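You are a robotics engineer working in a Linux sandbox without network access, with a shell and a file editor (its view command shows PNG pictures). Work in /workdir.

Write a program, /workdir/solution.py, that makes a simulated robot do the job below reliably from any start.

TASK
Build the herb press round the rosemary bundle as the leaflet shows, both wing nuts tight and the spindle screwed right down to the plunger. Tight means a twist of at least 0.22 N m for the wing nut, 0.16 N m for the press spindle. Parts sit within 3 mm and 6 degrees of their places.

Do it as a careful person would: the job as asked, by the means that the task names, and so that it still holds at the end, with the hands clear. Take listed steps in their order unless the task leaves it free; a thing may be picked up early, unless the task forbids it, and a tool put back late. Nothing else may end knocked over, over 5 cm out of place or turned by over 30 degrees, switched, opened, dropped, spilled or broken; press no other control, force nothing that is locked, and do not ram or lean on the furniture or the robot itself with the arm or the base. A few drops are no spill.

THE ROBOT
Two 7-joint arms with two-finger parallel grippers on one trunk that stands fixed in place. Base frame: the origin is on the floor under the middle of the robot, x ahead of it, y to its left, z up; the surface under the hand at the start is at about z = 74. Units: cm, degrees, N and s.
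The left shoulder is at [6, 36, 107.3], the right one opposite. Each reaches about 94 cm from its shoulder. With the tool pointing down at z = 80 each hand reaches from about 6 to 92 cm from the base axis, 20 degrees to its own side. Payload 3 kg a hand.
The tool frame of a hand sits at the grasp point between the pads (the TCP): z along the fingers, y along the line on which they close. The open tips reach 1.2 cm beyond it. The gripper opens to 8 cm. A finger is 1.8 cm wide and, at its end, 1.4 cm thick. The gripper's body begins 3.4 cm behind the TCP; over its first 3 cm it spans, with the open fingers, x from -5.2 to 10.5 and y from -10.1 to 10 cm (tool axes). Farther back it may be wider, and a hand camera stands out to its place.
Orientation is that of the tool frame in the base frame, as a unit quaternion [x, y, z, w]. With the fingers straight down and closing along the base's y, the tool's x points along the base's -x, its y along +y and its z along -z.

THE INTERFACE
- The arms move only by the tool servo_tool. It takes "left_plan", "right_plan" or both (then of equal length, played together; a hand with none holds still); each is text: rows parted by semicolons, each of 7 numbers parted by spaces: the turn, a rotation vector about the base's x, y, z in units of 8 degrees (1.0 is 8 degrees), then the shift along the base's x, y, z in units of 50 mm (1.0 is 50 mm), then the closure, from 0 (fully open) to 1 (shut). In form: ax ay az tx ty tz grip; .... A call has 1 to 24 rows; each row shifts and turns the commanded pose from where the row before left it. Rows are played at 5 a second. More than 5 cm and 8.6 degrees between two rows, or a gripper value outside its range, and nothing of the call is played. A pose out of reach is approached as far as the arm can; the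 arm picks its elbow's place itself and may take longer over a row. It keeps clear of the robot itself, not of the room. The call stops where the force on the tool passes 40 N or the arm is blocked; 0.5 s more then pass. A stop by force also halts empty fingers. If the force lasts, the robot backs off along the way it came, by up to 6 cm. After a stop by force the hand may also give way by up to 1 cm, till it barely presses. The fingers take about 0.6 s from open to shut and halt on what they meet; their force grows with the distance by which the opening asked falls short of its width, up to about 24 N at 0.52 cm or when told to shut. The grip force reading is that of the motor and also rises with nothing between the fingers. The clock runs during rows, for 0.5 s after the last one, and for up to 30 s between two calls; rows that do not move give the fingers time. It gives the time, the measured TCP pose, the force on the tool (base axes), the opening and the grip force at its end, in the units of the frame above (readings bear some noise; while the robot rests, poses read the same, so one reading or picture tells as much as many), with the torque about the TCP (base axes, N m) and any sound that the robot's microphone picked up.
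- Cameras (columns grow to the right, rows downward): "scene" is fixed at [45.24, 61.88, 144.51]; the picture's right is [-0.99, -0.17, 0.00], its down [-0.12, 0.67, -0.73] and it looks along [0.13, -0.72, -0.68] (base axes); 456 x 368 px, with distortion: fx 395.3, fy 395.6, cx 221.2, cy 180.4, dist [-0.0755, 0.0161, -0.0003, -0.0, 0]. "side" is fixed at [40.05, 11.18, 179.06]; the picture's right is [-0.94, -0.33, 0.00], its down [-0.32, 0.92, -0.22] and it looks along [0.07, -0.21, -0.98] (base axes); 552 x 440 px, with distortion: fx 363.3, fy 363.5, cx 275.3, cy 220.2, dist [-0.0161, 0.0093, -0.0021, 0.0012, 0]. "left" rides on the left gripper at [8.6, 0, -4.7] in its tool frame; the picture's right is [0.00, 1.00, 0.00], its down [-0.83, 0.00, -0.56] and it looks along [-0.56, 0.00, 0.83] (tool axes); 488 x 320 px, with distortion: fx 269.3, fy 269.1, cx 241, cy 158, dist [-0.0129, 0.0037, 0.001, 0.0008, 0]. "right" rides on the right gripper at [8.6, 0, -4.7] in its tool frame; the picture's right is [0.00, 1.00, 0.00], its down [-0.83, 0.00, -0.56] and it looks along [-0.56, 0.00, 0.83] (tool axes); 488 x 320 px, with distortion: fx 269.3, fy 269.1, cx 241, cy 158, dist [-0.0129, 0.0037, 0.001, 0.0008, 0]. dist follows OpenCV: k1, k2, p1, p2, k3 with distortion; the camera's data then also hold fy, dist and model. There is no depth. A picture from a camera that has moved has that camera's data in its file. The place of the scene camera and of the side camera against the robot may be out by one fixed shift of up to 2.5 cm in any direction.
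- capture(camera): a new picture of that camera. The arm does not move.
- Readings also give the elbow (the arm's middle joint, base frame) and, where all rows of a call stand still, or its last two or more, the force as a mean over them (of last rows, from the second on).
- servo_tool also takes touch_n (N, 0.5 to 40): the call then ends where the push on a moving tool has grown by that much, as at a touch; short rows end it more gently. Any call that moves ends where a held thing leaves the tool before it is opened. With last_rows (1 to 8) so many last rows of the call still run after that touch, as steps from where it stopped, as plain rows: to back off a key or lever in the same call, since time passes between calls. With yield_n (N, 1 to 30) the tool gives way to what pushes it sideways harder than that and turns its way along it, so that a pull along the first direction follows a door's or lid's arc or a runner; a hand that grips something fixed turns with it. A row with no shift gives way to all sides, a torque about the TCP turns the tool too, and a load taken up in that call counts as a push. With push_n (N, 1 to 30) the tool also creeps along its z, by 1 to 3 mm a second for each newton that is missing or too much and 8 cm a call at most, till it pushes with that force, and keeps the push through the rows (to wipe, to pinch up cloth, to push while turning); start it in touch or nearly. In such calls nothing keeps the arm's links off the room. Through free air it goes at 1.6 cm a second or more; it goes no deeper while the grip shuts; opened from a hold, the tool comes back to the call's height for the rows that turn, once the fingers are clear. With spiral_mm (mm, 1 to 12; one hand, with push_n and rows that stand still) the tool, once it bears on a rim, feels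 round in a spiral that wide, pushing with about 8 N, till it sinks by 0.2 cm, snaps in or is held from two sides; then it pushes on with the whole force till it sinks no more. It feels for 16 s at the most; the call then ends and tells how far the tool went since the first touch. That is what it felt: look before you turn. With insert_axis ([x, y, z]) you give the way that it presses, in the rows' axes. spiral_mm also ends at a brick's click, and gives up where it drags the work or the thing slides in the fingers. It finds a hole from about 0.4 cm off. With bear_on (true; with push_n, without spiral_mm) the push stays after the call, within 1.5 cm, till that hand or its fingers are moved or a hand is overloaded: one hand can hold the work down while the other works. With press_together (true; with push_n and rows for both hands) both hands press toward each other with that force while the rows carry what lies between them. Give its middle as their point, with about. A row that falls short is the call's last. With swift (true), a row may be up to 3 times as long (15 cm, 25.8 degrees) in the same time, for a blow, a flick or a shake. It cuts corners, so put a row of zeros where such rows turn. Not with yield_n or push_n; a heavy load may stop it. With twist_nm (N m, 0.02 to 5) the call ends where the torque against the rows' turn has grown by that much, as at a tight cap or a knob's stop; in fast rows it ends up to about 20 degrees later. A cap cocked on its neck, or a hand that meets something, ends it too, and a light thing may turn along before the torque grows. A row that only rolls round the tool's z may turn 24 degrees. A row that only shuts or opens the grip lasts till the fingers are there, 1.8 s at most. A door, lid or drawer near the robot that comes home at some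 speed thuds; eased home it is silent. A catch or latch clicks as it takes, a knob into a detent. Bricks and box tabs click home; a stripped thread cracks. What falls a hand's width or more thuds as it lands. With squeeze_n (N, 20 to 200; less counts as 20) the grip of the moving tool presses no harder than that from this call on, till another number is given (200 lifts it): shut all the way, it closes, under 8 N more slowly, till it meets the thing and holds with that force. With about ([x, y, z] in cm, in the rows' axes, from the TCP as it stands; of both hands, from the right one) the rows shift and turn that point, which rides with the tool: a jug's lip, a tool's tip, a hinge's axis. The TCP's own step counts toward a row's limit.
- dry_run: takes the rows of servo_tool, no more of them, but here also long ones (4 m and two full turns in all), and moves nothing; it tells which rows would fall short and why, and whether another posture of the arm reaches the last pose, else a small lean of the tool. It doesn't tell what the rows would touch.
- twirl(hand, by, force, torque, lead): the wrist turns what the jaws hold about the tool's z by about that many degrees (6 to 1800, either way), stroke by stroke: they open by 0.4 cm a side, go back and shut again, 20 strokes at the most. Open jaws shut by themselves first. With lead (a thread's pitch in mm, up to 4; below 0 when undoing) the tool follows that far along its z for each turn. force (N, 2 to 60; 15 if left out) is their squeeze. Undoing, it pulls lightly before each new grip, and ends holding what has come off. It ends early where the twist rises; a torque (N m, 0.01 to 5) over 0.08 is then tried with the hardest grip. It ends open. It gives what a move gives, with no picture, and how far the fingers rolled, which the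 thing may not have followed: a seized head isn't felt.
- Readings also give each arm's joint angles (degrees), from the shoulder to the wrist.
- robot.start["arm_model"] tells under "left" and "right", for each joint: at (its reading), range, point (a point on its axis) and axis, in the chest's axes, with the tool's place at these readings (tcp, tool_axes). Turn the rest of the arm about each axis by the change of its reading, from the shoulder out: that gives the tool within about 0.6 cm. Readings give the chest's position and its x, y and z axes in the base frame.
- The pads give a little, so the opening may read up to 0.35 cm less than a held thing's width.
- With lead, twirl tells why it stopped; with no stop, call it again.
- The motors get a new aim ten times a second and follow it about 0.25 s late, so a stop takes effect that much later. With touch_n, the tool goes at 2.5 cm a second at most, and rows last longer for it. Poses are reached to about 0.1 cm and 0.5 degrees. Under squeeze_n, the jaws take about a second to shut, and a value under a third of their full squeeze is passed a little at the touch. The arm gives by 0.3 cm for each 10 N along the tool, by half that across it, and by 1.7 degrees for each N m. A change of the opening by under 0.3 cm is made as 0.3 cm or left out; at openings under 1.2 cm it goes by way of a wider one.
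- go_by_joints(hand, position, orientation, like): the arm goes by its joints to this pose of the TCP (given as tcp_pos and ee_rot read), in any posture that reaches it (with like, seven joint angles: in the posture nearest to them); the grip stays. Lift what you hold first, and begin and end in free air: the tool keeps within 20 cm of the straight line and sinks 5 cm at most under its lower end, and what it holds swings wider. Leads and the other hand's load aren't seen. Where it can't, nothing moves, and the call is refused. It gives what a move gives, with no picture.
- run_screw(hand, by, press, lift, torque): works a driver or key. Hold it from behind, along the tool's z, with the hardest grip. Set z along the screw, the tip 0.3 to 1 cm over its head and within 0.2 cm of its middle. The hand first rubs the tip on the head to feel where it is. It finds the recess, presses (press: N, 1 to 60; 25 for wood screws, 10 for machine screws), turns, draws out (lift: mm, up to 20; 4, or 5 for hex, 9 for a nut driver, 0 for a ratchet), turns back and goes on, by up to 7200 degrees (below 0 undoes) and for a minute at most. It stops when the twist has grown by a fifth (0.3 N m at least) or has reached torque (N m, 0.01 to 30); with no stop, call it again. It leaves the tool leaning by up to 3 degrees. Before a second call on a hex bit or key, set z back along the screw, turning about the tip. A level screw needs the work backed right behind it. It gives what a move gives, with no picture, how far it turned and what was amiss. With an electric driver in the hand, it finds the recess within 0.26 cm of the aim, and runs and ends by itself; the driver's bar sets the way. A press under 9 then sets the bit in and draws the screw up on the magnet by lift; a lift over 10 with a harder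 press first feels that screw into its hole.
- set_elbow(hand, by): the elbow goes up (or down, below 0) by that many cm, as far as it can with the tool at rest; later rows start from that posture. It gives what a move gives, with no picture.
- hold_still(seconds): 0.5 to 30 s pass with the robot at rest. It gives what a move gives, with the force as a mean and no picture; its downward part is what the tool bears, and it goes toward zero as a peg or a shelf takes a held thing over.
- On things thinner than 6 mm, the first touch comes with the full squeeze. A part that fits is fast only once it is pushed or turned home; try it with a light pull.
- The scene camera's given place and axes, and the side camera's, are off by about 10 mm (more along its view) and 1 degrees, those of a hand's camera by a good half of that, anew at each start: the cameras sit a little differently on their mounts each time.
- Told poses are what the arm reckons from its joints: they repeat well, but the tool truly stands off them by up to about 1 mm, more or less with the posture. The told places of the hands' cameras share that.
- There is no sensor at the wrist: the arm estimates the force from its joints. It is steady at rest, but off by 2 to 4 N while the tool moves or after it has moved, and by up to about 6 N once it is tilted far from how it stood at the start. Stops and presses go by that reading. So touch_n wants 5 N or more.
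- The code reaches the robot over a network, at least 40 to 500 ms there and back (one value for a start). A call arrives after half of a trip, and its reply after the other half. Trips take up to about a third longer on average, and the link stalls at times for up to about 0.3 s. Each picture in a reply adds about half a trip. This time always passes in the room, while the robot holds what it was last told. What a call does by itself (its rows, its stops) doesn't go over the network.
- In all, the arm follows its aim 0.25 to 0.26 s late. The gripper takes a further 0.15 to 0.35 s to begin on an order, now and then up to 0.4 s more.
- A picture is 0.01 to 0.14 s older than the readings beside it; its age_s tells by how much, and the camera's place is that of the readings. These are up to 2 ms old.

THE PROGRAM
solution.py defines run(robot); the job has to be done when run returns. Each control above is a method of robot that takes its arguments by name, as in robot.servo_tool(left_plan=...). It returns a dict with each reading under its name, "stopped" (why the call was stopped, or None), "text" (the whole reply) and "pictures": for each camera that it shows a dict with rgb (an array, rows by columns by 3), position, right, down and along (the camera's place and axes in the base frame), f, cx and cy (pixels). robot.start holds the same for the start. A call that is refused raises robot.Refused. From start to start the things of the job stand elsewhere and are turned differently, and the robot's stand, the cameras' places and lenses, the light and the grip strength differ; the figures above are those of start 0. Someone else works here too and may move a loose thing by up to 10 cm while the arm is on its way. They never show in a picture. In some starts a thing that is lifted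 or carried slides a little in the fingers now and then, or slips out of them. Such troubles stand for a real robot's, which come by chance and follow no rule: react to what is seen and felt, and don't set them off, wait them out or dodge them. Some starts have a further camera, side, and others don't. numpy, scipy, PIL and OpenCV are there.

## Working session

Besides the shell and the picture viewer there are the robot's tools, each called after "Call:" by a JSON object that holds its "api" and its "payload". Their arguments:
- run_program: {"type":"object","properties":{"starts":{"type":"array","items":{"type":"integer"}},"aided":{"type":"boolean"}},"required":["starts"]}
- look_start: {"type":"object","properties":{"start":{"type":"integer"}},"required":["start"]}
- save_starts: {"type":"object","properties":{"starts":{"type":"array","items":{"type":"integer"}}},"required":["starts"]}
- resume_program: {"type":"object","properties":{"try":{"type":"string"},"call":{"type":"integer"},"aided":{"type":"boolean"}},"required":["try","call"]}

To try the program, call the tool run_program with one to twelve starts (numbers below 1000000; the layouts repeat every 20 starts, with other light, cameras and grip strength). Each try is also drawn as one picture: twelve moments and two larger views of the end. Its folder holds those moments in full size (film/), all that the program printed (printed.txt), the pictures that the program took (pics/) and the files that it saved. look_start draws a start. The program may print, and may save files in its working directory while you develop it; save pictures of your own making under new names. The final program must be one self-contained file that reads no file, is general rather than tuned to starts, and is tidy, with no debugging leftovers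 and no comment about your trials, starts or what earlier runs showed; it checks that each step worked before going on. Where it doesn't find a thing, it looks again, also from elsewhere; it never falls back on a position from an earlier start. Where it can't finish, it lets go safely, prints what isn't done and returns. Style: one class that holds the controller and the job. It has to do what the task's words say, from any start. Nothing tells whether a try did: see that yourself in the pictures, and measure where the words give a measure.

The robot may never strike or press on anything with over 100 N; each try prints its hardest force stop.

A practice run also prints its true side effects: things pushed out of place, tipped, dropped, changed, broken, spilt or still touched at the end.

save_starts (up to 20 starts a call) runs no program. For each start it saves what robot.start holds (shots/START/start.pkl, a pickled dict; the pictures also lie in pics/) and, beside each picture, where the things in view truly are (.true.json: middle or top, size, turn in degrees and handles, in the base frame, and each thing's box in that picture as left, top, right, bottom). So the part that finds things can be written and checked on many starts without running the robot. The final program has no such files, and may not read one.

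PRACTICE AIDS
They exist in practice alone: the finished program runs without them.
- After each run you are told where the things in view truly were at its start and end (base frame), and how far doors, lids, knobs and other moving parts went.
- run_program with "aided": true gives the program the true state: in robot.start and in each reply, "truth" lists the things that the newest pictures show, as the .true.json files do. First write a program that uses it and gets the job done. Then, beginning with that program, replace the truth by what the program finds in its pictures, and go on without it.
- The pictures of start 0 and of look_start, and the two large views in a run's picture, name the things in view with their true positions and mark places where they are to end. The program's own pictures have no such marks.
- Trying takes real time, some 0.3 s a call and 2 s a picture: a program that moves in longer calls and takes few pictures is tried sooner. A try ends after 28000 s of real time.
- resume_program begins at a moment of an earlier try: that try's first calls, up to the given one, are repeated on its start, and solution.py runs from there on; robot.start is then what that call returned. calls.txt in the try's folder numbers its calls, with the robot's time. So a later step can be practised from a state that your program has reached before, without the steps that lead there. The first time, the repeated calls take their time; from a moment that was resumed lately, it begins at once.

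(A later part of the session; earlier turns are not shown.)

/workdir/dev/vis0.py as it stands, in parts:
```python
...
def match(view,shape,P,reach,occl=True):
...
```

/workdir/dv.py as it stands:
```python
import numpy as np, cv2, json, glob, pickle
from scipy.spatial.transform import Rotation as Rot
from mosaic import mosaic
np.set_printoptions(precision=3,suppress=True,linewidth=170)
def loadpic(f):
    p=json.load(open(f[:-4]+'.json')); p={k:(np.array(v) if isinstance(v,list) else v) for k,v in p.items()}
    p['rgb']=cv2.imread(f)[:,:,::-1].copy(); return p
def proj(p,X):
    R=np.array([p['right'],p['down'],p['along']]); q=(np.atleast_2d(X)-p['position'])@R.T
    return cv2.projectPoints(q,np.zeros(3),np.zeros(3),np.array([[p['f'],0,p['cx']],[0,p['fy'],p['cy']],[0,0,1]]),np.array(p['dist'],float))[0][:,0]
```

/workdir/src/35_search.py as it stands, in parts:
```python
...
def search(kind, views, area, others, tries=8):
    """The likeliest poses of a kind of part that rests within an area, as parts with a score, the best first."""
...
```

View /workdir/runs/016_start0/film.png

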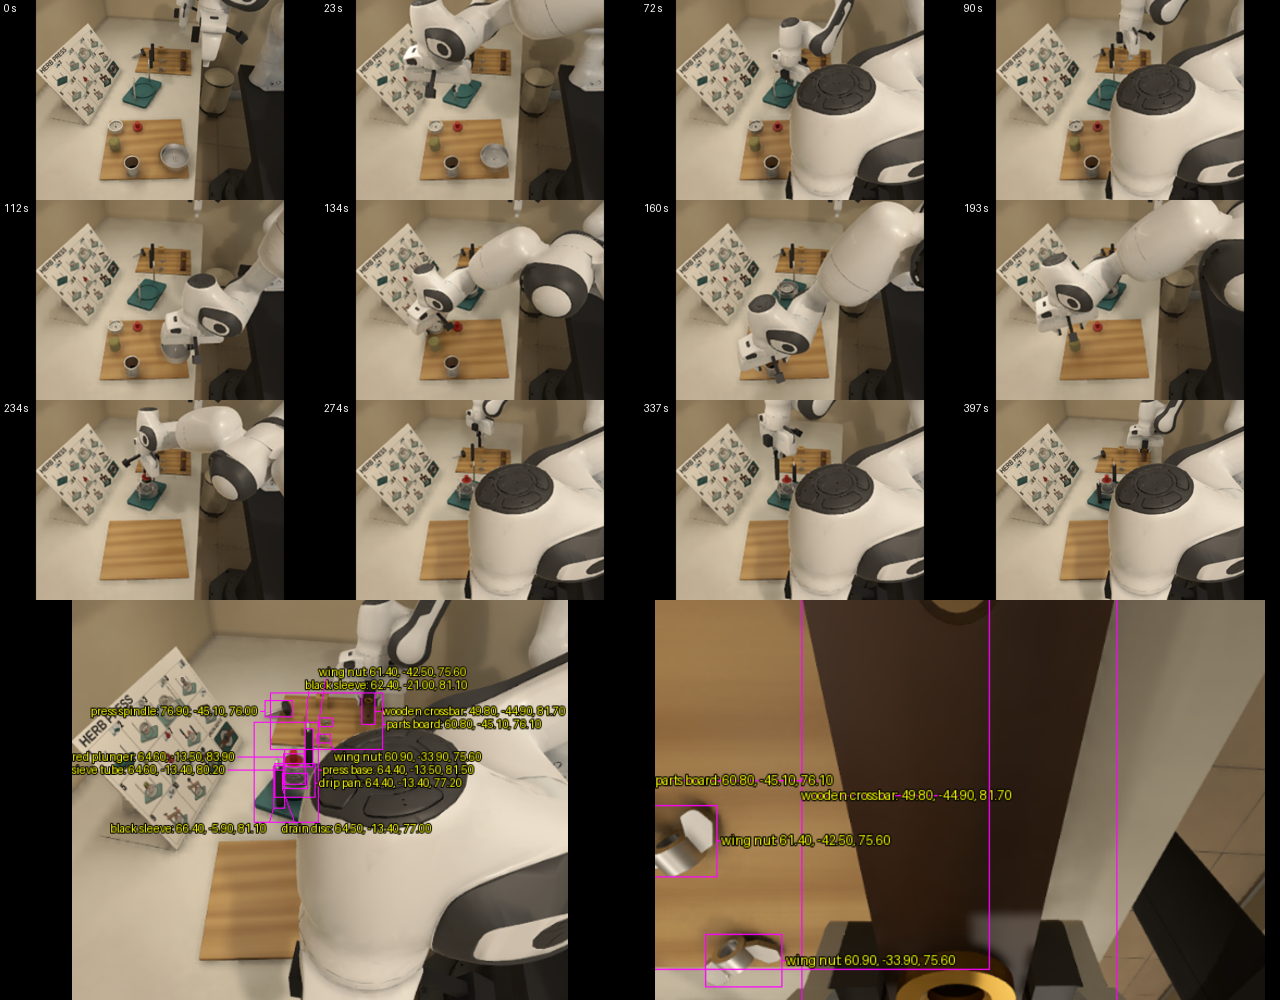

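```bash
cd /workdir && cat > lg.py <<'EOF'
import sys,re
run=sys.argv[1]; a=sys.argv[2] if len(sys.argv)>2 else ''; n=int(sys.argv[3]) if len(sys.argv)>3 else 10**6
import glob
L=open(sorted(glob.glob(f'runs/{run}'))[-1]+'/out.txt').read().split('\n')
on=not a; last=''; k=0
for l in L:
    if a and re.search(a,l): on=True
    if not on: continue
    s=l.strip()
    if re.match(r'< (put|grasp|insert) = True|< (let_go|install|set_down|look_round|survey)|> (look_round|survey|let_go)',s): continue
    if s.startswith('- confirm'): s='- confirm '+s[s.index('view'):]
    if s.startswith('- plan'): s='- plan '+s[s.index('list'):]
    if s.startswith('> grasp'): s='> grasp '+s[s.index(' t='):]
    if s.startswith('- follow_press'): s='- follow '+s[s.index('ERR') if 'ERR' in s else s.index('base'):]
    s=re.sub(r'stops so far[^|]*','',s).replace('the force on the tool changed by as much as was asked','touch').replace(' (right hand)','').replace(' (left hand)','')
    if re.match(r'\. \d+ [lr]1  p',s) and 'heard' not in s and 'STOP' not in s and '-v' not in sys.argv: continue
    if s==last: continue
    last=s; print(' '*((len(l)-len(l.lstrip()))//2)+s[:230]); k+=1
    if k>=n: break
EOF
python lg.py 016_start2 'install sleeve' | awk '!/unreachable/ || c++<3'
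```

```text
> install sleeve [62.18 -29.09 80.29] tilt 0.0 sc 1.31 ERR [-0.02 0.01 -0.01] ttilt 0 yaw 12/-99 on base [-7.8 0.0 1.6] t=266.4 n=160
   unreachable r [51.8 4.4 86.7] lean 0 roll -83 str 52
   unreachable r [51.8 4.4 86.7] lean 0 roll -68 str 52
   unreachable r [51.8 4.4 86.7] lean 0 roll -53 str 52
 - plan list98 = None
 - plan list98 = way(r [62.2 -29.1 85.4] lean 0 roll 5 str 48 glean 0 at [0.0 0.0 10.6] cost 0.3)
 > grasp  t=266.4 n=201
  - confirm view47 = True sleeve [62.18 -29.09 80.29] tilt 0.0 sc 1.31 ERR [-0.02 0.01 -0.01] ttilt 0 yaw 17/-99 rate 1.3
  . 206 r10 {'touch_n': 9} p=[62.21, -29.16, 85.31] F=[0.2, 1.1, 1.5] M=-0.17 w=4.6 g=0.0 q7=-32.1
  . 207 r1 {'squeeze_n': 200} p=[62.22, -29.16, 85.32] F=[0.1, 1.0, 1.6] M=-0.17 w=1.72 g=34.1 q7=-32.1
 - measure_load view48 = True sleeve [62.19 -29.05 86.30] tilt 0.2 sc 1.31 ERR [-0.01 0.05 -0.00] ttilt 0 yaw 17/-98 held [-0.08 0.06 10.58] ax [0.00 -0.00 -1.00] x [-0.71 -0.71 0.00] [1.31, 1.31]
 > set_down t=294.9 n=209
  > put on right board [-9.0 -7.0 0.8] t=294.9 n=209
   - measure_load view49 = True sleeve [60.51 -39.86 81.61] tilt 0.7 sc 1.31 ERR [0.01 0.14 -0.19] ttilt 0 yaw 23/-92 held [-0.11 0.05 10.68] ax [-0.01 -0.01 -1.00] x [-0.71 -0.71 0.01] [1.34, 1.34]
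   - follow ERR [0.04 -0.05 -0.05] ttilt 0 yaw 18/-162 fit 0.94
   > insert right [60.41 -40.22 85.48] on right board [-9.0 -7.0 0.8] t=299.4 n=213
     . 214 r5 {'touch_n': 6} p=[60.44, -40.3, 85.39] F=[-1.9, -0.2, 1.3] M=-0.06 w=1.72 g=33.9 q7=-50.9
    - lower right 85.48 = -0.09
   - follow ERR [0.04 -0.05 -0.05] ttilt 0 yaw 18/-162 fit 0.94
   - confirm view50 = True sleeve [60.56 -40.04 80.13] tilt 0.0 sc 1.31 ERR [0.06 0.06 -0.17] ttilt 0 yaw 23/-92 rate 1.36
 - plan list94 = way(r [60.6 -40.0 85.2] lean 0 roll -3 str 46 glean 0 at [0.0 0.0 10.6] cost 0.0)
 > grasp  t=305.6 n=220
  - confirm view51 = True sleeve [60.53 -40.13 80.26] tilt 0.0 sc 1.00 ERR [0.03 -0.03 -0.04] ttilt 0 yaw 25/-92 rate 1.34
  . 224 r10 {'touch_n': 9} p=[60.5, -40.09, 85.32] F=[-1.6, 2.6, 1.0] M=-0.09 w=4.6 g=0.1 q7=-23.9
  . 225 r1 {'squeeze_n': 200} p=[60.5, -40.11, 85.31] F=[-1.6, 2.7, 1.0] M=-0.09 w=1.82 g=33.8 q7=-24.0
 - measure_load view52 = True sleeve [60.63 -40.04 86.14] tilt 0.6 sc 1.00 ERR [0.13 0.06 -0.16] ttilt 0 yaw 25/-92 held [-0.06 -0.01 10.68] ax [-0.01 0.00 -1.00] x [-0.97 -0.26 0.01] [1.33, 1.33]
 > put on base [-7.8 0.0 1.6] t=318.1 n=227
  - measure_load view53 = True sleeve [51.81 4.42 95.94] tilt 0.4 sc 1.00 ERR [0.11 0.12 -0.26] ttilt 1 yaw 33/-83 held [-0.10 -0.00 10.73] ax [-0.01 -0.00 -1.00] x [-0.97 -0.26 0.01] [1.23, 1.23]
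  - follow ERR [0.01 -0.03 -0.05] ttilt 0 yaw 18/-162 fit 0.72
  > insert right [51.62 4.23 86.83] on base [-7.8 0.0 1.6] t=325.1 n=231
    . 232 r24 {'touch_n': 6} p=[51.62, 4.32, 93.17] F=[-0.9, 1.6, 2.7] M=-0.11 w=1.82 g=33.7 q7=14.7 STOP stopped in row 23: touch;
   - lower right 86.83 = 6.34
    . 233 r16 {'touch_n': 6} p=[51.7, 4.41, 86.81] F=[2.9, 2.0, -2.9] M=-0.19 w=1.82 g=33.8 q7=17.6 STOP stopped in row 16: touch;
   - lower right 86.83 = -0.02
  - follow ERR [-0.01 -0.02 -0.05] ttilt 0 yaw 18/-162 fit 0.71
  - confirm view54 = True sleeve [51.86 4.54 80.96] tilt 0.0 sc 1.00 ERR [0.06 0.04 -0.14] ttilt 0 yaw 28/-83 rate 1.15
> install sleeve [63.26 -22.17 80.28] tilt 0.0 sc 1.27 ERR [-0.04 0.03 -0.02] ttilt 0 yaw 19/-99 on base [7.8 0.0 1.6] t=340.2 n=237
 - plan list116 = way(r [63.3 -22.2 85.4] lean 0 roll 6 str 50 glean 0 at [0.0 0.0 10.6] cost 0.0)
 > grasp  t=340.2 n=239
  - confirm view55 = True sleeve [63.25 -22.16 80.30] tilt 0.0 sc 1.27 ERR [-0.05 0.04 -0.00] ttilt 0 yaw 11/-99 rate 1.33
  . 243 r9 {'touch_n': 9} p=[63.28, -22.15, 85.31] F=[-0.4, -0.3, 0.8] M=0.02 w=4.6 g=0.1 q7=-18.7
  . 244 r1 {'squeeze_n': 200} p=[63.29, -22.17, 85.34] F=[-0.4, -0.3, 0.8] M=0.03 w=1.72 g=34.0 q7=-18.7
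 - measure_load view56 = True sleeve [63.31 -22.02 86.19] tilt 0.5 sc 1.27 ERR [0.01 0.08 -0.11] ttilt 0 yaw 11/-99 held [-0.13 0.00 10.70] ax [-0.00 -0.00 -1.00] x [-0.71 -0.71 0.00] [1.33, 1.33]
 > put on base [7.8 0.0 1.6] t=352.9 n=246
  - measure_load view57 = True sleeve [66.61 9.33 95.99] tilt 0.3 sc 1.27 ERR [0.01 0.23 -0.21] ttilt 1 yaw 18/-92 held [-0.15 0.00 10.74] ax [-0.00 -0.00 -1.00] x [-0.71 -0.71 0.00] [1.33, 1.33]
  - follow ERR [0.02 0.01 -0.05] ttilt 0 yaw 18/-162 fit 0.71
  > insert right [66.53 9.18 86.84] on base [7.8 0.0 1.6] t=358.6 n=250
    . 251 r24 {'touch_n': 6} p=[66.53, 9.22, 91.39] F=[-1.2, 1.6, -0.3] M=0.08 w=1.72 g=34.2 q7=-9.5
    . 252 r13 {'touch_n': 6} p=[66.53, 9.23, 88.99] F=[-1.0, 1.9, 1.4] M=-0.06 w=1.72 g=34.3 q7=-9.2 STOP stopped in row 7: touch;
   - lower right 86.84 = 2.15
    . 253 r9 {'touch_n': 6} p=[66.54, 9.23, 87.47] F=[1.4, 1.9, 1.0] M=-0.09 w=1.72 g=33.8 q7=-9.1 STOP stopped in row 5: touch;
   - lower right 86.84 = 0.63
   . 254 r3 {'push_n': 6, 'spiral_mm': 4, 'insert_axis': [0, 0, -1]} p=[66.56, 9.19, 86.17] F=[-1.0, 1.4, 1.6] M=0.01 w=1.72 g=33.3 q7=-10.0 STOP the right tool went since the first touch: [0.0, -0.04, -0.01] | stopped in row 3: it s
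  - follow ERR [0.02 0.06 -0.05] ttilt 0 yaw 18/-162 fit 0.71
  - confirm view58 = True sleeve [66.61 9.36 80.93] tilt 0.0 sc 1.27 ERR [0.01 0.16 -0.17] ttilt 0 yaw 17/-92 rate 1.35
> install crossbar [44.91 -23.66 75.71] tilt 0.0 sc 1.13 ERR [0.01 -0.06 0.01] ttilt 0 yaw 104/104 on base [0.0 0.0 12.6] t=384.7 n=258
 - plan list16 = way(r [44.9 -23.7 76.2] lean 0 roll 41 str 34 glean 0 at [0.0 0.0 1.4] cost 1.1)
 > grasp  t=384.7 n=260
  - confirm view59 = True crossbar [44.94 -23.65 75.74] tilt 0.0 sc 1.13 ERR [0.04 -0.05 0.04] ttilt 0 yaw 104/104 rate 1.28
  . 264 r9 {'touch_n': 9} p=[44.88, -23.68, 76.25] F=[-0.8, 1.7, 2.2] M=0.05 w=6.0 g=0.0 q7=-41.3
  . 265 r1 {'squeeze_n': 200} p=[44.87, -23.71, 76.21] F=[-0.3, 1.2, 1.3] M=0.0 w=3.18 g=33.8 q7=-41.3
 - measure_load view60 = True crossbar [44.86 -23.70 81.75] tilt 0.6 sc 1.13 ERR [0.06 -0.10 0.05] ttilt 0 yaw 104/104 held [0.04 -0.00 1.34] ax [0.01 0.00 -1.00] x [-1.00 0.00 -0.01] [0.84, 0.84]
 > put on base [0.0 0.0 12.6] t=397.8 n=267
  - measure_load view61 = True crossbar [59.27 6.86 91.45] tilt 0.6 sc 1.13 ERR [-0.13 -0.04 0.15] ttilt 1 yaw 18/18 held [0.04 -0.01 1.35] ax [0.01 0.01 -1.00] x [-1.00 0.00 -0.01] [0.9, 0.9]
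  - follow ERR [0.02 0.06 -0.05] ttilt 0 yaw 18/-162 fit 0.84
  > insert right [59.27 6.88 87.94] on base [0.0 0.0 12.6] t=404.4 n=271
    . 272 r16 {'touch_n': 6} p=[59.27, 6.86, 90.3] F=[-1.5, -0.2, 1.1] M=-0.09 w=3.18 g=33.8 q7=-3.7 STOP stopped in row 6: touch;
   - lower right 87.94 = 2.36
    . 273 r13 {'touch_n': 6} p=[59.21, 6.88, 88.06] F=[-1.9, 0.1, 1.5] M=0.01 w=3.18 g=34.0 q7=-4.7 STOP stopped in row 13: touch;
   - lower right 87.94 = 0.12
  - follow ERR [0.05 0.05 -0.05] ttilt 0 yaw 18/-162 fit 0.76
  - confirm view62 = True crossbar [59.27 6.90 87.52] tilt 0.0 sc 1.13 ERR [-0.03 -0.00 0.02] ttilt 0 yaw 18/18 rate 1.03
> install nut [54.48 -18.20 75.72] tilt 92.2 sc 0.95 ERR [0.18 0.20 0.12] ttilt 90 yaw -127/-127 on base [-7.8 0.0 14.8] t=414.5 n=277
 - plan list4 = None
 - plan list4 = way(r [54.4 -18.1 76.2] lean 2 roll 36 str 44 glean -90 at [0.0 0.0 1.2] cost 5.2)
 > grasp  t=414.5 n=278
  - confirm view63 = True nut [54.49 -18.20 75.68] tilt 92.3 sc 0.95 ERR [0.19 0.20 0.08] ttilt 90 yaw -127/-127 rate 0.46
  . 282 r9 {'touch_n': 9} p=[54.41, -18.13, 76.21] F=[-0.6, -1.1, -0.5] M=-0.08 w=5.38 g=0.1 q7=-114.4
  . 283 r1 {'squeeze_n': 200} p=[54.44, -18.2, 76.16] F=[-0.8, -0.8, -0.2] M=-0.13 w=3.35 g=34.2 q7=-114.5
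 - measure_load view64 = True nut [54.56 -18.32 81.71] tilt 90.6 sc 0.95 ERR [0.06 -0.02 0.11] ttilt 90 yaw -127/-125 held [1.05 -0.98 0.53] ax [-0.76 0.65 -0.03] x [0.64 0.76 0.12] [0.92, 0.92]
 > set_down t=428.0 n=285
  > put on crossbar [-3.9 0.0 1.4] t=428.0 n=285
  < put = False
  > put on crossbar [3.9 0.0 1.4] t=428.0 n=285
  < put = False
  > put on right board [9.0 -7.0 0.8] t=428.0 n=285
   . 287 r16  p=[63.53, -21.95, 77.62] F=[-0.6, 0.3, 1.4] M=0.08 w=1.5 g=33.7 q7=-23.7 STOP stopped in row 16: the held thing left the tool; the commanded pose is now the measured one
   - measure_load view65 = True nut [64.35 -21.62 77.72] tilt 123.2 sc 0.95 ERR [0.05 0.28 0.92] ttilt 106 yaw 27/-127 held [0.07 0.17 -0.71] ax [-0.85 0.07 0.52] x [-0.49 0.20 -0.84] [0.72, 0.72]
   - follow ERR [0.05 0.05 -0.05] ttilt 0 yaw 18/-162 fit 0.51
  < put = False
  > put on right board [9.0 -10.0 0.8] t=432.9 n=288
  < put = False
> set_down t=432.9 n=288
 > put on crossbar [-3.9 0.0 1.4] t=432.9 n=288
 < put = False
 > put on crossbar [3.9 0.0 1.4] t=432.9 n=288
 < put = False
 > put on right board [9.0 -7.0 0.8] t=432.9 n=288
  . 291 r1  p=[62.74, -22.56, 78.56] F=[-2.1, 1.5, 6.5] M=0.02 w=0.0 g=25.8 q7=-44.3 STOP | stopped in row 1: the force on the tool passed its limit at 40 N (the readings are from after the stop); the commanded pose is now the measu
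 < put = False
end 443.0 real 1198 ['drip pan', 'drain disc', 'sieve tube', 'rosemary bundle', 'plunger', 'sleeve', 'sleeve', 'crossbar']
```

```bash
cd /workdir && python lg.py 016_start5 'install crossbar' | awk '!/unreachable/ || c++<6'; grep -n "find\b" runs/016_start5/out.txt | cut -c1-200
```

```text
> install crossbar [47.82 -45.85 75.73] tilt 0.0 sc 1.07 ERR [0.02 -0.05 0.03] ttilt 0 yaw 88/88 on base [0.0 0.0 12.6] t=312.7 n=222
 - plan list12 = way(r [47.8 -45.9 76.2] lean 0 roll 56 str 36 glean 0 at [0.0 0.0 1.4] cost 0.5)
 > grasp  t=312.7 n=224
  - confirm view51 = True crossbar [47.80 -45.83 75.75] tilt 0.0 sc 1.07 ERR [-0.00 -0.03 0.05] ttilt 0 yaw 88/88 rate 0.89
  . 228 r9 {'touch_n': 9} p=[47.85, -45.92, 76.23] F=[-1.8, 0.2, -0.8] M=0.04 w=6.01 g=0.1 q7=-87.6
  . 229 r1 {'squeeze_n': 200} p=[47.83, -45.92, 76.24] F=[-2.6, 1.0, 2.1] M=0.07 w=3.17 g=30.2 q7=-87.6
 - measure_load view52 = True crossbar [47.75 -45.79 81.76] tilt 0.2 sc 1.07 ERR [-0.05 0.01 0.06] ttilt 0 yaw 88/88 held [-0.04 -0.00 1.40] ax [0.00 0.00 -1.00] x [-1.00 -0.00 -0.00] [1.24, 1.24]
 > put on base [0.0 0.0 12.6] t=325.2 n=231
  - measure_load view53 = True crossbar [58.35 -14.07 91.32] tilt 2.3 sc 1.07 ERR [-0.05 0.03 0.32] ttilt 0 yaw 139/139 held [-0.24 -0.01 1.47] ax [0.04 -0.00 -1.00] x [-1.00 -0.00 -0.04] [0.88, 0.88]
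  - follow ERR [-0.04 0.08 -0.05] ttilt 0 yaw 139/140 fit 0.61
  > insert right [58.58 -14.35 88.08] on base [0.0 0.0 12.6] t=330.2 n=235
    . 236 r16 {'touch_n': 6} p=[58.62, -14.4, 88.43] F=[-1.1, 1.2, 0.6] M=0.18 w=3.17 g=29.8 q7=-101.9 STOP stopped in row 16: touch;
   - lower right 88.08 = 0.35
    . 237 r4 {'touch_n': 6} p=[58.64, -14.38, 88.43] F=[0.3, 1.1, 0.2] M=0.03 w=3.17 g=30.1 q7=-101.6 STOP stopped in row 3: touch;
   - lower right 88.08 = 0.35
   . 238 r3 {'push_n': 6, 'spiral_mm': 4, 'insert_axis': [0, 0, -1]} p=[58.48, -14.38, 88.42] F=[-0.9, 0.3, -0.3] M=-0.13 w=3.17 g=29.7 q7=-101.8 STOP the right tool went since the first touch: [-0.18, -0.01, 0.01] | stopped in row 3
    . 239 r4 {'touch_n': 6} p=[58.48, -14.39, 88.41] F=[-1.8, 0.2, 0.5] M=-0.06 w=3.17 g=29.8 q7=-101.8 STOP stopped in row 3: touch;
   - lower right 88.08 = 0.33
  < insert = False
  - measure_load view54 = True crossbar [58.37 -14.15 91.37] tilt 2.4 sc 1.07 ERR [-0.13 0.15 0.37] ttilt 0 yaw 139/140 held [-0.31 -0.04 1.45] ax [0.09 0.00 -1.00] x [-1.00 -0.00 -0.09] [0.87, 0.87]
  - follow ERR [-0.04 0.08 -0.05] ttilt 0 yaw 139/140 fit 0.61
  > insert right [58.58 -14.36 88.08] on base [0.0 0.0 12.6] t=344.9 n=244
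    . 245 r16 {'touch_n': 6} p=[58.61, -14.4, 88.53] F=[-1.5, 1.8, -0.5] M=0.1 w=3.17 g=29.9 q7=-99.1 STOP stopped in row 14: touch;
   - lower right 88.08 = 0.45
    . 246 r5 {'touch_n': 6} p=[58.61, -14.39, 88.41] F=[-1.2, 0.7, -0.9] M=0.04 w=3.17 g=29.8 q7=-98.8 STOP stopped in row 4: touch;
   - lower right 88.08 = 0.33
   . 247 r3 {'push_n': 6, 'spiral_mm': 4, 'insert_axis': [0, 0, -1]} p=[58.57, -14.36, 88.38] F=[-3.5, 0.5, 5.8] M=-0.49 w=3.17 g=30.0 q7=-100.3  the right tool went since the first touch: [-0.07, 0.05, -0.03]
    . 248 r4 {'touch_n': 6} p=[58.59, -14.37, 88.37] F=[-1.3, 0.2, -0.1] M=-0.45 w=3.17 g=29.7 q7=-100.3 STOP stopped in row 3: touch;
   - lower right 88.08 = 0.29
  < insert = False
  - measure_load view55 = True crossbar [58.48 -14.27 91.47] tilt 2.0 sc 1.07 ERR [-0.02 0.03 0.37] ttilt 1 yaw 140/140 held [-0.25 -0.04 1.34] ax [0.12 0.01 -0.99] x [-0.99 -0.01 -0.12] [0.89, 0.89]
  - follow ERR [-0.02 0.04 -0.05] ttilt 0 yaw 140/140 fit 0.85
  > insert right [58.53 -14.34 87.96] on base [0.0 0.0 12.6] t=372.9 n=253
    . 254 r16 {'touch_n': 6} p=[58.64, -14.32, 88.38] F=[-1.2, -0.4, 0.0] M=0.15 w=3.17 g=29.7 q7=-96.7 STOP stopped in row 15: touch;
   - lower right 87.96 = 0.42
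    . 255 r4 {'touch_n': 6} p=[58.62, -14.33, 88.38] F=[0.3, -0.1, -0.4] M=-0.14 w=3.17 g=29.7 q7=-96.3 STOP stopped in row 3: touch;
   - lower right 87.96 = 0.42
   . 256 r3 {'push_n': 6, 'spiral_mm': 4, 'insert_axis': [0, 0, -1]} p=[58.58, -14.21, 88.38] F=[-0.5, 0.1, 0.6] M=-0.13 w=3.17 g=29.4 q7=-96.1 STOP the right tool went since the first touch: [-0.06, 0.11, 0.0] | stopped in row 3: it
    . 257 r4 {'touch_n': 6} p=[58.58, -14.21, 88.38] F=[-1.3, -0.3, -0.6] M=-0.08 w=3.17 g=30.5 q7=-96.1 STOP stopped in row 3: touch;
   - lower right 87.96 = 0.42
  < insert = False
  - measure_load view56 = True crossbar [58.49 -14.22 91.46] tilt 2.4 sc 1.07 ERR [-0.01 0.08 0.46] ttilt 0 yaw 140/141 held [-0.24 -0.05 1.28] ax [0.16 0.02 -0.99] x [-0.99 -0.00 -0.16] [0.91, 0.91]
  - follow ERR [-0.02 0.04 -0.05] ttilt 0 yaw 140/140 fit 0.84
  > insert right [58.49 -14.30 87.91] on base [0.0 0.0 12.6] t=389.3 n=262
    . 263 r16 {'touch_n': 6} p=[58.53, -14.28, 88.38] F=[0.0, 1.3, 0.4] M=-0.07 w=3.17 g=30.1 q7=-93.1 STOP stopped in row 15: touch;
   - lower right 87.91 = 0.47
    . 264 r5 {'touch_n': 6} p=[58.52, -14.29, 88.38] F=[-0.6, 1.8, 0.6] M=-0.03 w=3.17 g=30.2 q7=-93.1 STOP stopped in row 4: touch;
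   - lower right 87.91 = 0.47
   . 265 r3 {'push_n': 6, 'spiral_mm': 4, 'insert_axis': [0, 0, -1]} p=[58.56, -14.27, 88.33] F=[-5.2, -2.0, 5.4] M=0.14 w=3.17 g=30.0 q7=-92.8  the right tool went since the first touch: [-0.03, 0.02, -0.06]
    . 266 r4 {'touch_n': 6} p=[58.58, -14.24, 88.33] F=[-4.0, -1.0, 1.3] M=0.12 w=3.17 g=30.2 q7=-93.0 STOP stopped in row 3: touch;
   - lower right 87.91 = 0.42
  < insert = False
 < put = False
 > set_down t=414.6 n=267
  > put on left board [-3.0 -7.0 0.8] t=414.6 n=267
  < put = False
  > put on left board [-3.0 -4.0 0.8] t=414.6 n=267
  < put = False
  > put on left board [-3.0 -7.0 0.8] t=414.6 n=267
   - measure_load view57 = True crossbar [65.03 10.93 76.87] tilt 0.1 sc 1.07 ERR [0.03 -0.07 0.07] ttilt 0 yaw 127/127 held [-0.23 -0.01 1.64] ax [0.16 0.01 -0.99] x [-0.99 0.00 -0.16] [0.6, 1.1]
   - follow ERR [-0.02 0.04 -0.05] ttilt 0 yaw 140/140 fit 0.42
   > insert right [65.00 10.94 76.54] on left board [-3.0 -7.0 0.8] t=419.6 n=271
     . 272 r5 {'touch_n': 6} p=[65.11, 10.94, 76.91] F=[-2.4, 1.6, -0.6] M=0.08 w=3.17 g=30.1 q7=-70.7 STOP stopped in row 5: touch;
    - lower right 76.54 = 0.37
   - follow ERR [-0.02 0.04 -0.05] ttilt 0 yaw 140/140 fit 0.42
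   - confirm view58 = True crossbar [65.01 10.95 75.70] tilt 0.0 sc 1.07 ERR [0.01 -0.05 0.00] ttilt 0 yaw 127/127 rate 1.1
   unreachable l [65.0 11.0 76.2] lean 0 roll 15 str 56
   unreachable l [65.0 11.0 76.2] lean 12 roll 11 str 53
 - plan list16 = way(r [65.0 11.0 76.2] lean 0 roll 43 str 67 glean 0 at [0.0 0.0 1.4] cost 1.3)
 > grasp  t=426.4 n=280
  - confirm view59 = True crossbar [65.01 10.95 75.70] tilt 0.0 sc 1.00 ERR [0.01 -0.05 -0.00] ttilt 0 yaw 127/127 rate 1.16
  . 284 r9 {'touch_n': 9} p=[64.98, 11.02, 76.19] F=[-0.6, 1.2, 0.4] M=-0.04 w=5.98 g=0.2 q7=-75.6
  . 285 r1 {'squeeze_n': 200} p=[65.04, 10.98, 76.22] F=[-0.5, 1.0, 0.9] M=0.03 w=3.2 g=30.4 q7=-75.8
 - measure_load view60 = True crossbar [65.02 10.91 81.70] tilt 0.1 sc 1.00 ERR [0.02 -0.09 0.00] ttilt 0 yaw 127/127 held [0.07 -0.00 1.36] ax [-0.00 -0.00 -1.00] x [-1.00 -0.00 0.00] [1.16, 1.16]
 > put on base [0.0 0.0 12.6] t=436.3 n=287
  - measure_load view61 = True crossbar [58.52 -14.24 91.34] tilt 0.3 sc 1.00 ERR [0.02 -0.04 0.04] ttilt 0 yaw 140/140 held [0.03 -0.01 1.39] ax [-0.01 0.00 -1.00] x [-1.00 -0.00 0.01] [1.18, 1.18]
  - follow ERR [-0.02 0.04 -0.05] ttilt 0 yaw 140/140 fit 0.83
  > insert right [58.46 -14.24 87.99] on base [0.0 0.0 12.6] t=440.9 n=291
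    . 292 r16 {'touch_n': 6} p=[58.51, -14.2, 88.47] F=[-1.1, 0.9, 0.4] M=0.08 w=3.17 g=30.1 q7=-103.6 STOP stopped in row 15: touch;
   - lower right 87.99 = 0.48
    . 293 r5 {'touch_n': 6} p=[58.5, -14.21, 88.47] F=[-0.9, 1.4, 0.0] M=0.19 w=3.17 g=30.1 q7=-103.6 STOP stopped in row 3: touch;
   - lower right 87.99 = 0.48
   . 294 r3 {'push_n': 6, 'spiral_mm': 4, 'insert_axis': [0, 0, -1]} p=[58.52, -14.38, 88.46] F=[0.2, 1.7, 1.4] M=-0.01 w=3.17 g=30.2 q7=-103.7 STOP the right tool went since the first touch: [0.03, -0.17, 0.0] | stopped in row 3: it
    . 295 r5 {'touch_n': 6} p=[58.55, -14.37, 88.46] F=[0.1, 1.1, 0.2] M=-0.01 w=3.17 g=29.8 q7=-103.7 STOP stopped in row 3: touch;
   - lower right 87.99 = 0.47
  < insert = False
  - measure_load view62 = True crossbar [58.33 -14.17 91.26] tilt 2.5 sc 1.00 ERR [-0.07 0.13 0.36] ttilt 0 yaw 140/140 held [-0.17 -0.02 1.54] ax [0.04 -0.00 -1.00] x [-1.00 -0.00 -0.04] [0.87, 0.87]
  - follow ERR [-0.02 0.04 -0.05] ttilt 0 yaw 140/140 fit 0.61
  > insert right [58.56 -14.34 88.15] on base [0.0 0.0 12.6] t=456.9 n=300
    . 301 r16 {'touch_n': 6} p=[58.59, -14.32, 88.45] F=[-2.3, 0.5, -0.5] M=0.05 w=3.17 g=29.8 q7=-101.3 STOP stopped in row 16: touch;
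   - lower right 88.15 = 0.30
    . 302 r4 {'touch_n': 6} p=[58.59, -14.33, 88.44] F=[-1.4, 0.8, -0.5] M=0.0 w=3.17 g=30.1 q7=-101.3 STOP stopped in row 3: touch;
   - lower right 88.15 = 0.29
   . 303 r3 {'push_n': 6, 'spiral_mm': 4, 'insert_axis': [0, 0, -1]} p=[58.5, -14.27, 88.35] F=[1.2, -0.4, 6.1] M=-0.48 w=3.17 g=30.0 q7=-101.7  the right tool went since the first touch: [-0.1, 0.01, -0.09]
  - follow ERR [-0.02 0.08 -0.05] ttilt 0 yaw 140/140 fit 0.69
  - confirm view63 = True crossbar [58.50 -14.25 87.52] tilt 0.0 sc 1.00 ERR [-0.00 -0.05 0.02] ttilt 0 yaw 141/141 rate 1.26
> install nut [54.71 -39.58 75.73] tilt 86.9 sc 0.96 ERR [-0.09 -0.28 0.13] ttilt 90 yaw -101/-101 on base [-7.8 0.0 14.8] t=483.7 n=307
 - plan list4 = None
 - plan list4 = way(r [54.6 -39.6 76.2] lean 3 roll -32 str 42 glean 90 at [0.0 0.0 1.2] cost 4.8)
 > grasp  t=483.7 n=308
  - confirm view64 = False nut [54.71 -39.58 75.73] tilt 86.9 sc 0.96 ERR [-0.09 -0.28 0.13] ttilt 90 yaw -101/-101 rate 0.43
 < grasp = False
 > find nut [54.71 -39.58 75.73] tilt 86.9 sc 0.00 ERR [-0.09 -0.28 0.13] ttilt 90 yaw -101/-101 t=490.4 n=310
  > look_closer nut [54.71 -39.58 75.73] tilt 86.9 sc 0.00 ERR [-0.09 -0.28 0.13] ttilt 90 yaw -101/-101 list13 t=490.4 n=310
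   - follow ERR [0.08 0.24 -0.05] ttilt 0 yaw 140/140 fit 0.68
  < look_closer = nut [54.79 -39.40 75.47] tilt 91.0 sc 0.82 ERR [-0.01 -0.10 -0.13] ttilt 90 yaw -103/-101
 < find = None nut [54.79 -39.40 75.47] tilt 91.0 sc 1.00 ERR [-0.01 -0.10 -0.13] ttilt 90 yaw -103/-101
 - plan list4 = None
 - plan list4 = way(r [54.7 -39.4 76.1] lean 1 roll -34 str 41 glean 90 at [0.0 0.0 1.2] cost 4.8)
 > grasp  t=500.4 n=317
  - confirm view68 = True nut [54.75 -39.31 75.60] tilt 89.7 sc 1.00 ERR [-0.05 -0.01 -0.00] ttilt 90 yaw -101/-101 rate 1.01
  . 321 r9 {'touch_n': 9} p=[54.61, -39.28, 76.05] F=[-3.6, 1.7, 0.6] M=-0.09 w=5.36 g=0.0 q7=0.3
  . 322 r1 {'squeeze_n': 200} p=[54.61, -39.28, 76.05] F=[-3.2, 1.3, -0.6] M=-0.05 w=3.64 g=29.8 q7=0.4
 - measure_load view69 = True nut [54.61 -39.43 81.72] tilt 90.1 sc 1.00 ERR [-0.19 -0.03 0.12] ttilt 91 yaw -100/-100 held [-1.03 -0.46 0.30] ax [0.95 0.31 0.01] x [0.29 -0.90 -0.32] [1.06, 1.06]
 > set_down t=512.0 n=324
  > put on crossbar [-3.9 0.0 1.4] t=512.0 n=324
  < put = False
  > put on crossbar [3.9 0.0 1.4] t=512.0 n=324
  < put = False
  > put on right board [3.0 -7.0 0.8] t=512.0 n=324
  < put = False
  > put on right board [6.0 -7.0 0.8] t=512.0 n=324
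  < put = False
> set_down t=512.0 n=324
 > put on crossbar [-3.9 0.0 1.4] t=512.0 n=324
 < put = False
 > put on crossbar [3.9 0.0 1.4] t=512.0 n=324
 < put = False
 > put on right board [3.0 -7.0 0.8] t=512.0 n=324
 < put = False
 > put on right board [6.0 -7.0 0.8] t=512.0 n=324
 < put = False
 . 325 r18 {'touch_n': 6} p=[54.65, -39.34, 76.03] F=[0.7, 1.6, -0.2] M=-0.16 w=3.64 g=30.1 q7=0.1 STOP stopped in row 15: touch;
- lower right 75.30 = 0.73
end 523.4 real 1781 ['drip pan', 'drain disc', 'sieve tube', 'rosemary bundle', 'plunger', 'sleeve', 'sleeve', 'crossbar']

101:  > find bundle [61.55 13.70 77.31] tilt 0.0 sc 0.78 ERR [0.05 -0.10 0.01] ttilt 0 yaw -17/-102 t=150.9 n=82
107:  < find = None bundle [61.53 13.71 77.30] tilt 0.0 sc 1.00 ERR [0.03 -0.09 -0.00] ttilt 0 yaw -10/-102
395:  > find nut [54.71 -39.58 75.73] tilt 86.9 sc 0.00 ERR [-0.09 -0.28 0.13] ttilt 90 yaw -101/-101 t=490.4 n=310
401:  < find = None nut [54.79 -39.40 75.47] tilt 91.0 sc 1.00 ERR [-0.01 -0.10 -0.13] ttilt 90 yaw -103/-101
```

```bash
cd /workdir; cat lab.py
```

```text
from dv import *
import time,sys,os
for f in sorted(glob.glob('src/[1-3]*.py')): exec(compile(open(f).read(),f,'exec'))
NAMES={'press base':'base','drip pan':'pan','drain disc':'disc','sieve tube':'tube','rosemary bundle':'bundle','red plunger':'plunger','wooden crossbar':'crossbar','black sleeve':'sleeve','wing nut':'nut','press spindle':'spindle'}
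def load(d):
    log=pickle.load(open(d+'/log.pkl','rb')); V=[]
    for l in log:
        v=make_view(l['pic'],l['cam'],l['now'][l['cam']+'_gripper_width']); v.tag=l['tag']; v.now=l['now']; v.truth=l['truth']; V.append(v)
    for h in HANDS:
        b=np.mean([v.tool[:3,3]-v.now[h+'_tcp_pos'] for v in V if v.hand==h and v.tag.startswith('s')],0)
        for v in V:
            if v.hand==h: v.tool=shifted(v.tool,-b)
    return V
def truths(V):
    T={}
    for v in V[:16]:
        by={}
        for t in v.truth or []: by.setdefault(t['name'],[]).append(t)
        for n,l in by.items():
            if len(l)>=len(T.get(n,[])): T[n]=l
    return T
def draw(v,parts,sc=3,crop=None,pad=10,size=None,others=None):
    im=cv2.resize((255*(v.rgb[:,:,::-1]/255.)**0.75).astype(np.uint8),None,fx=sc,fy=sc,interpolation=cv2.INTER_CUBIC); U=[]
    for p in parts:
        e=visible_edges(v,p,parts if others is None else others)
        if not len(e[0]): continue
        m=match_edges(v,p.pose,*e,1)
        if crop is None or p is crop: U.append(m.pixels)
        for u,o,w in zip(m.pixels,m.offset,m.weight):
            cv2.circle(im,tuple(np.round(((u+.5)*sc-.5)*4).astype(int)),4,(0,255,0) if w>0.3 and abs(o)<0.8 else (0,0,255),-1,cv2.LINE_AA,2)
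    if crop is not None and U:
        U=np.vstack(U); c=(U.min(0)+U.max(0))/2; r=(U.max(0)-U.min(0)).max()/2+pad
        im=cv2.getRectSubPix(im,(int(2*r*sc),)*2,tuple(c*sc))
    if size: im=cv2.resize(im,(size,size),interpolation=cv2.INTER_AREA)
    return im[::-1,::-1].copy()
def delta(M): D=inverse(CAMERA)@M; return np.concatenate([D[:3,3],Rotation.from_matrix(D[:3,:3]).as_rotvec(degrees=True)])
RUNS=sorted(glob.glob('runs/01[45]*'))
```

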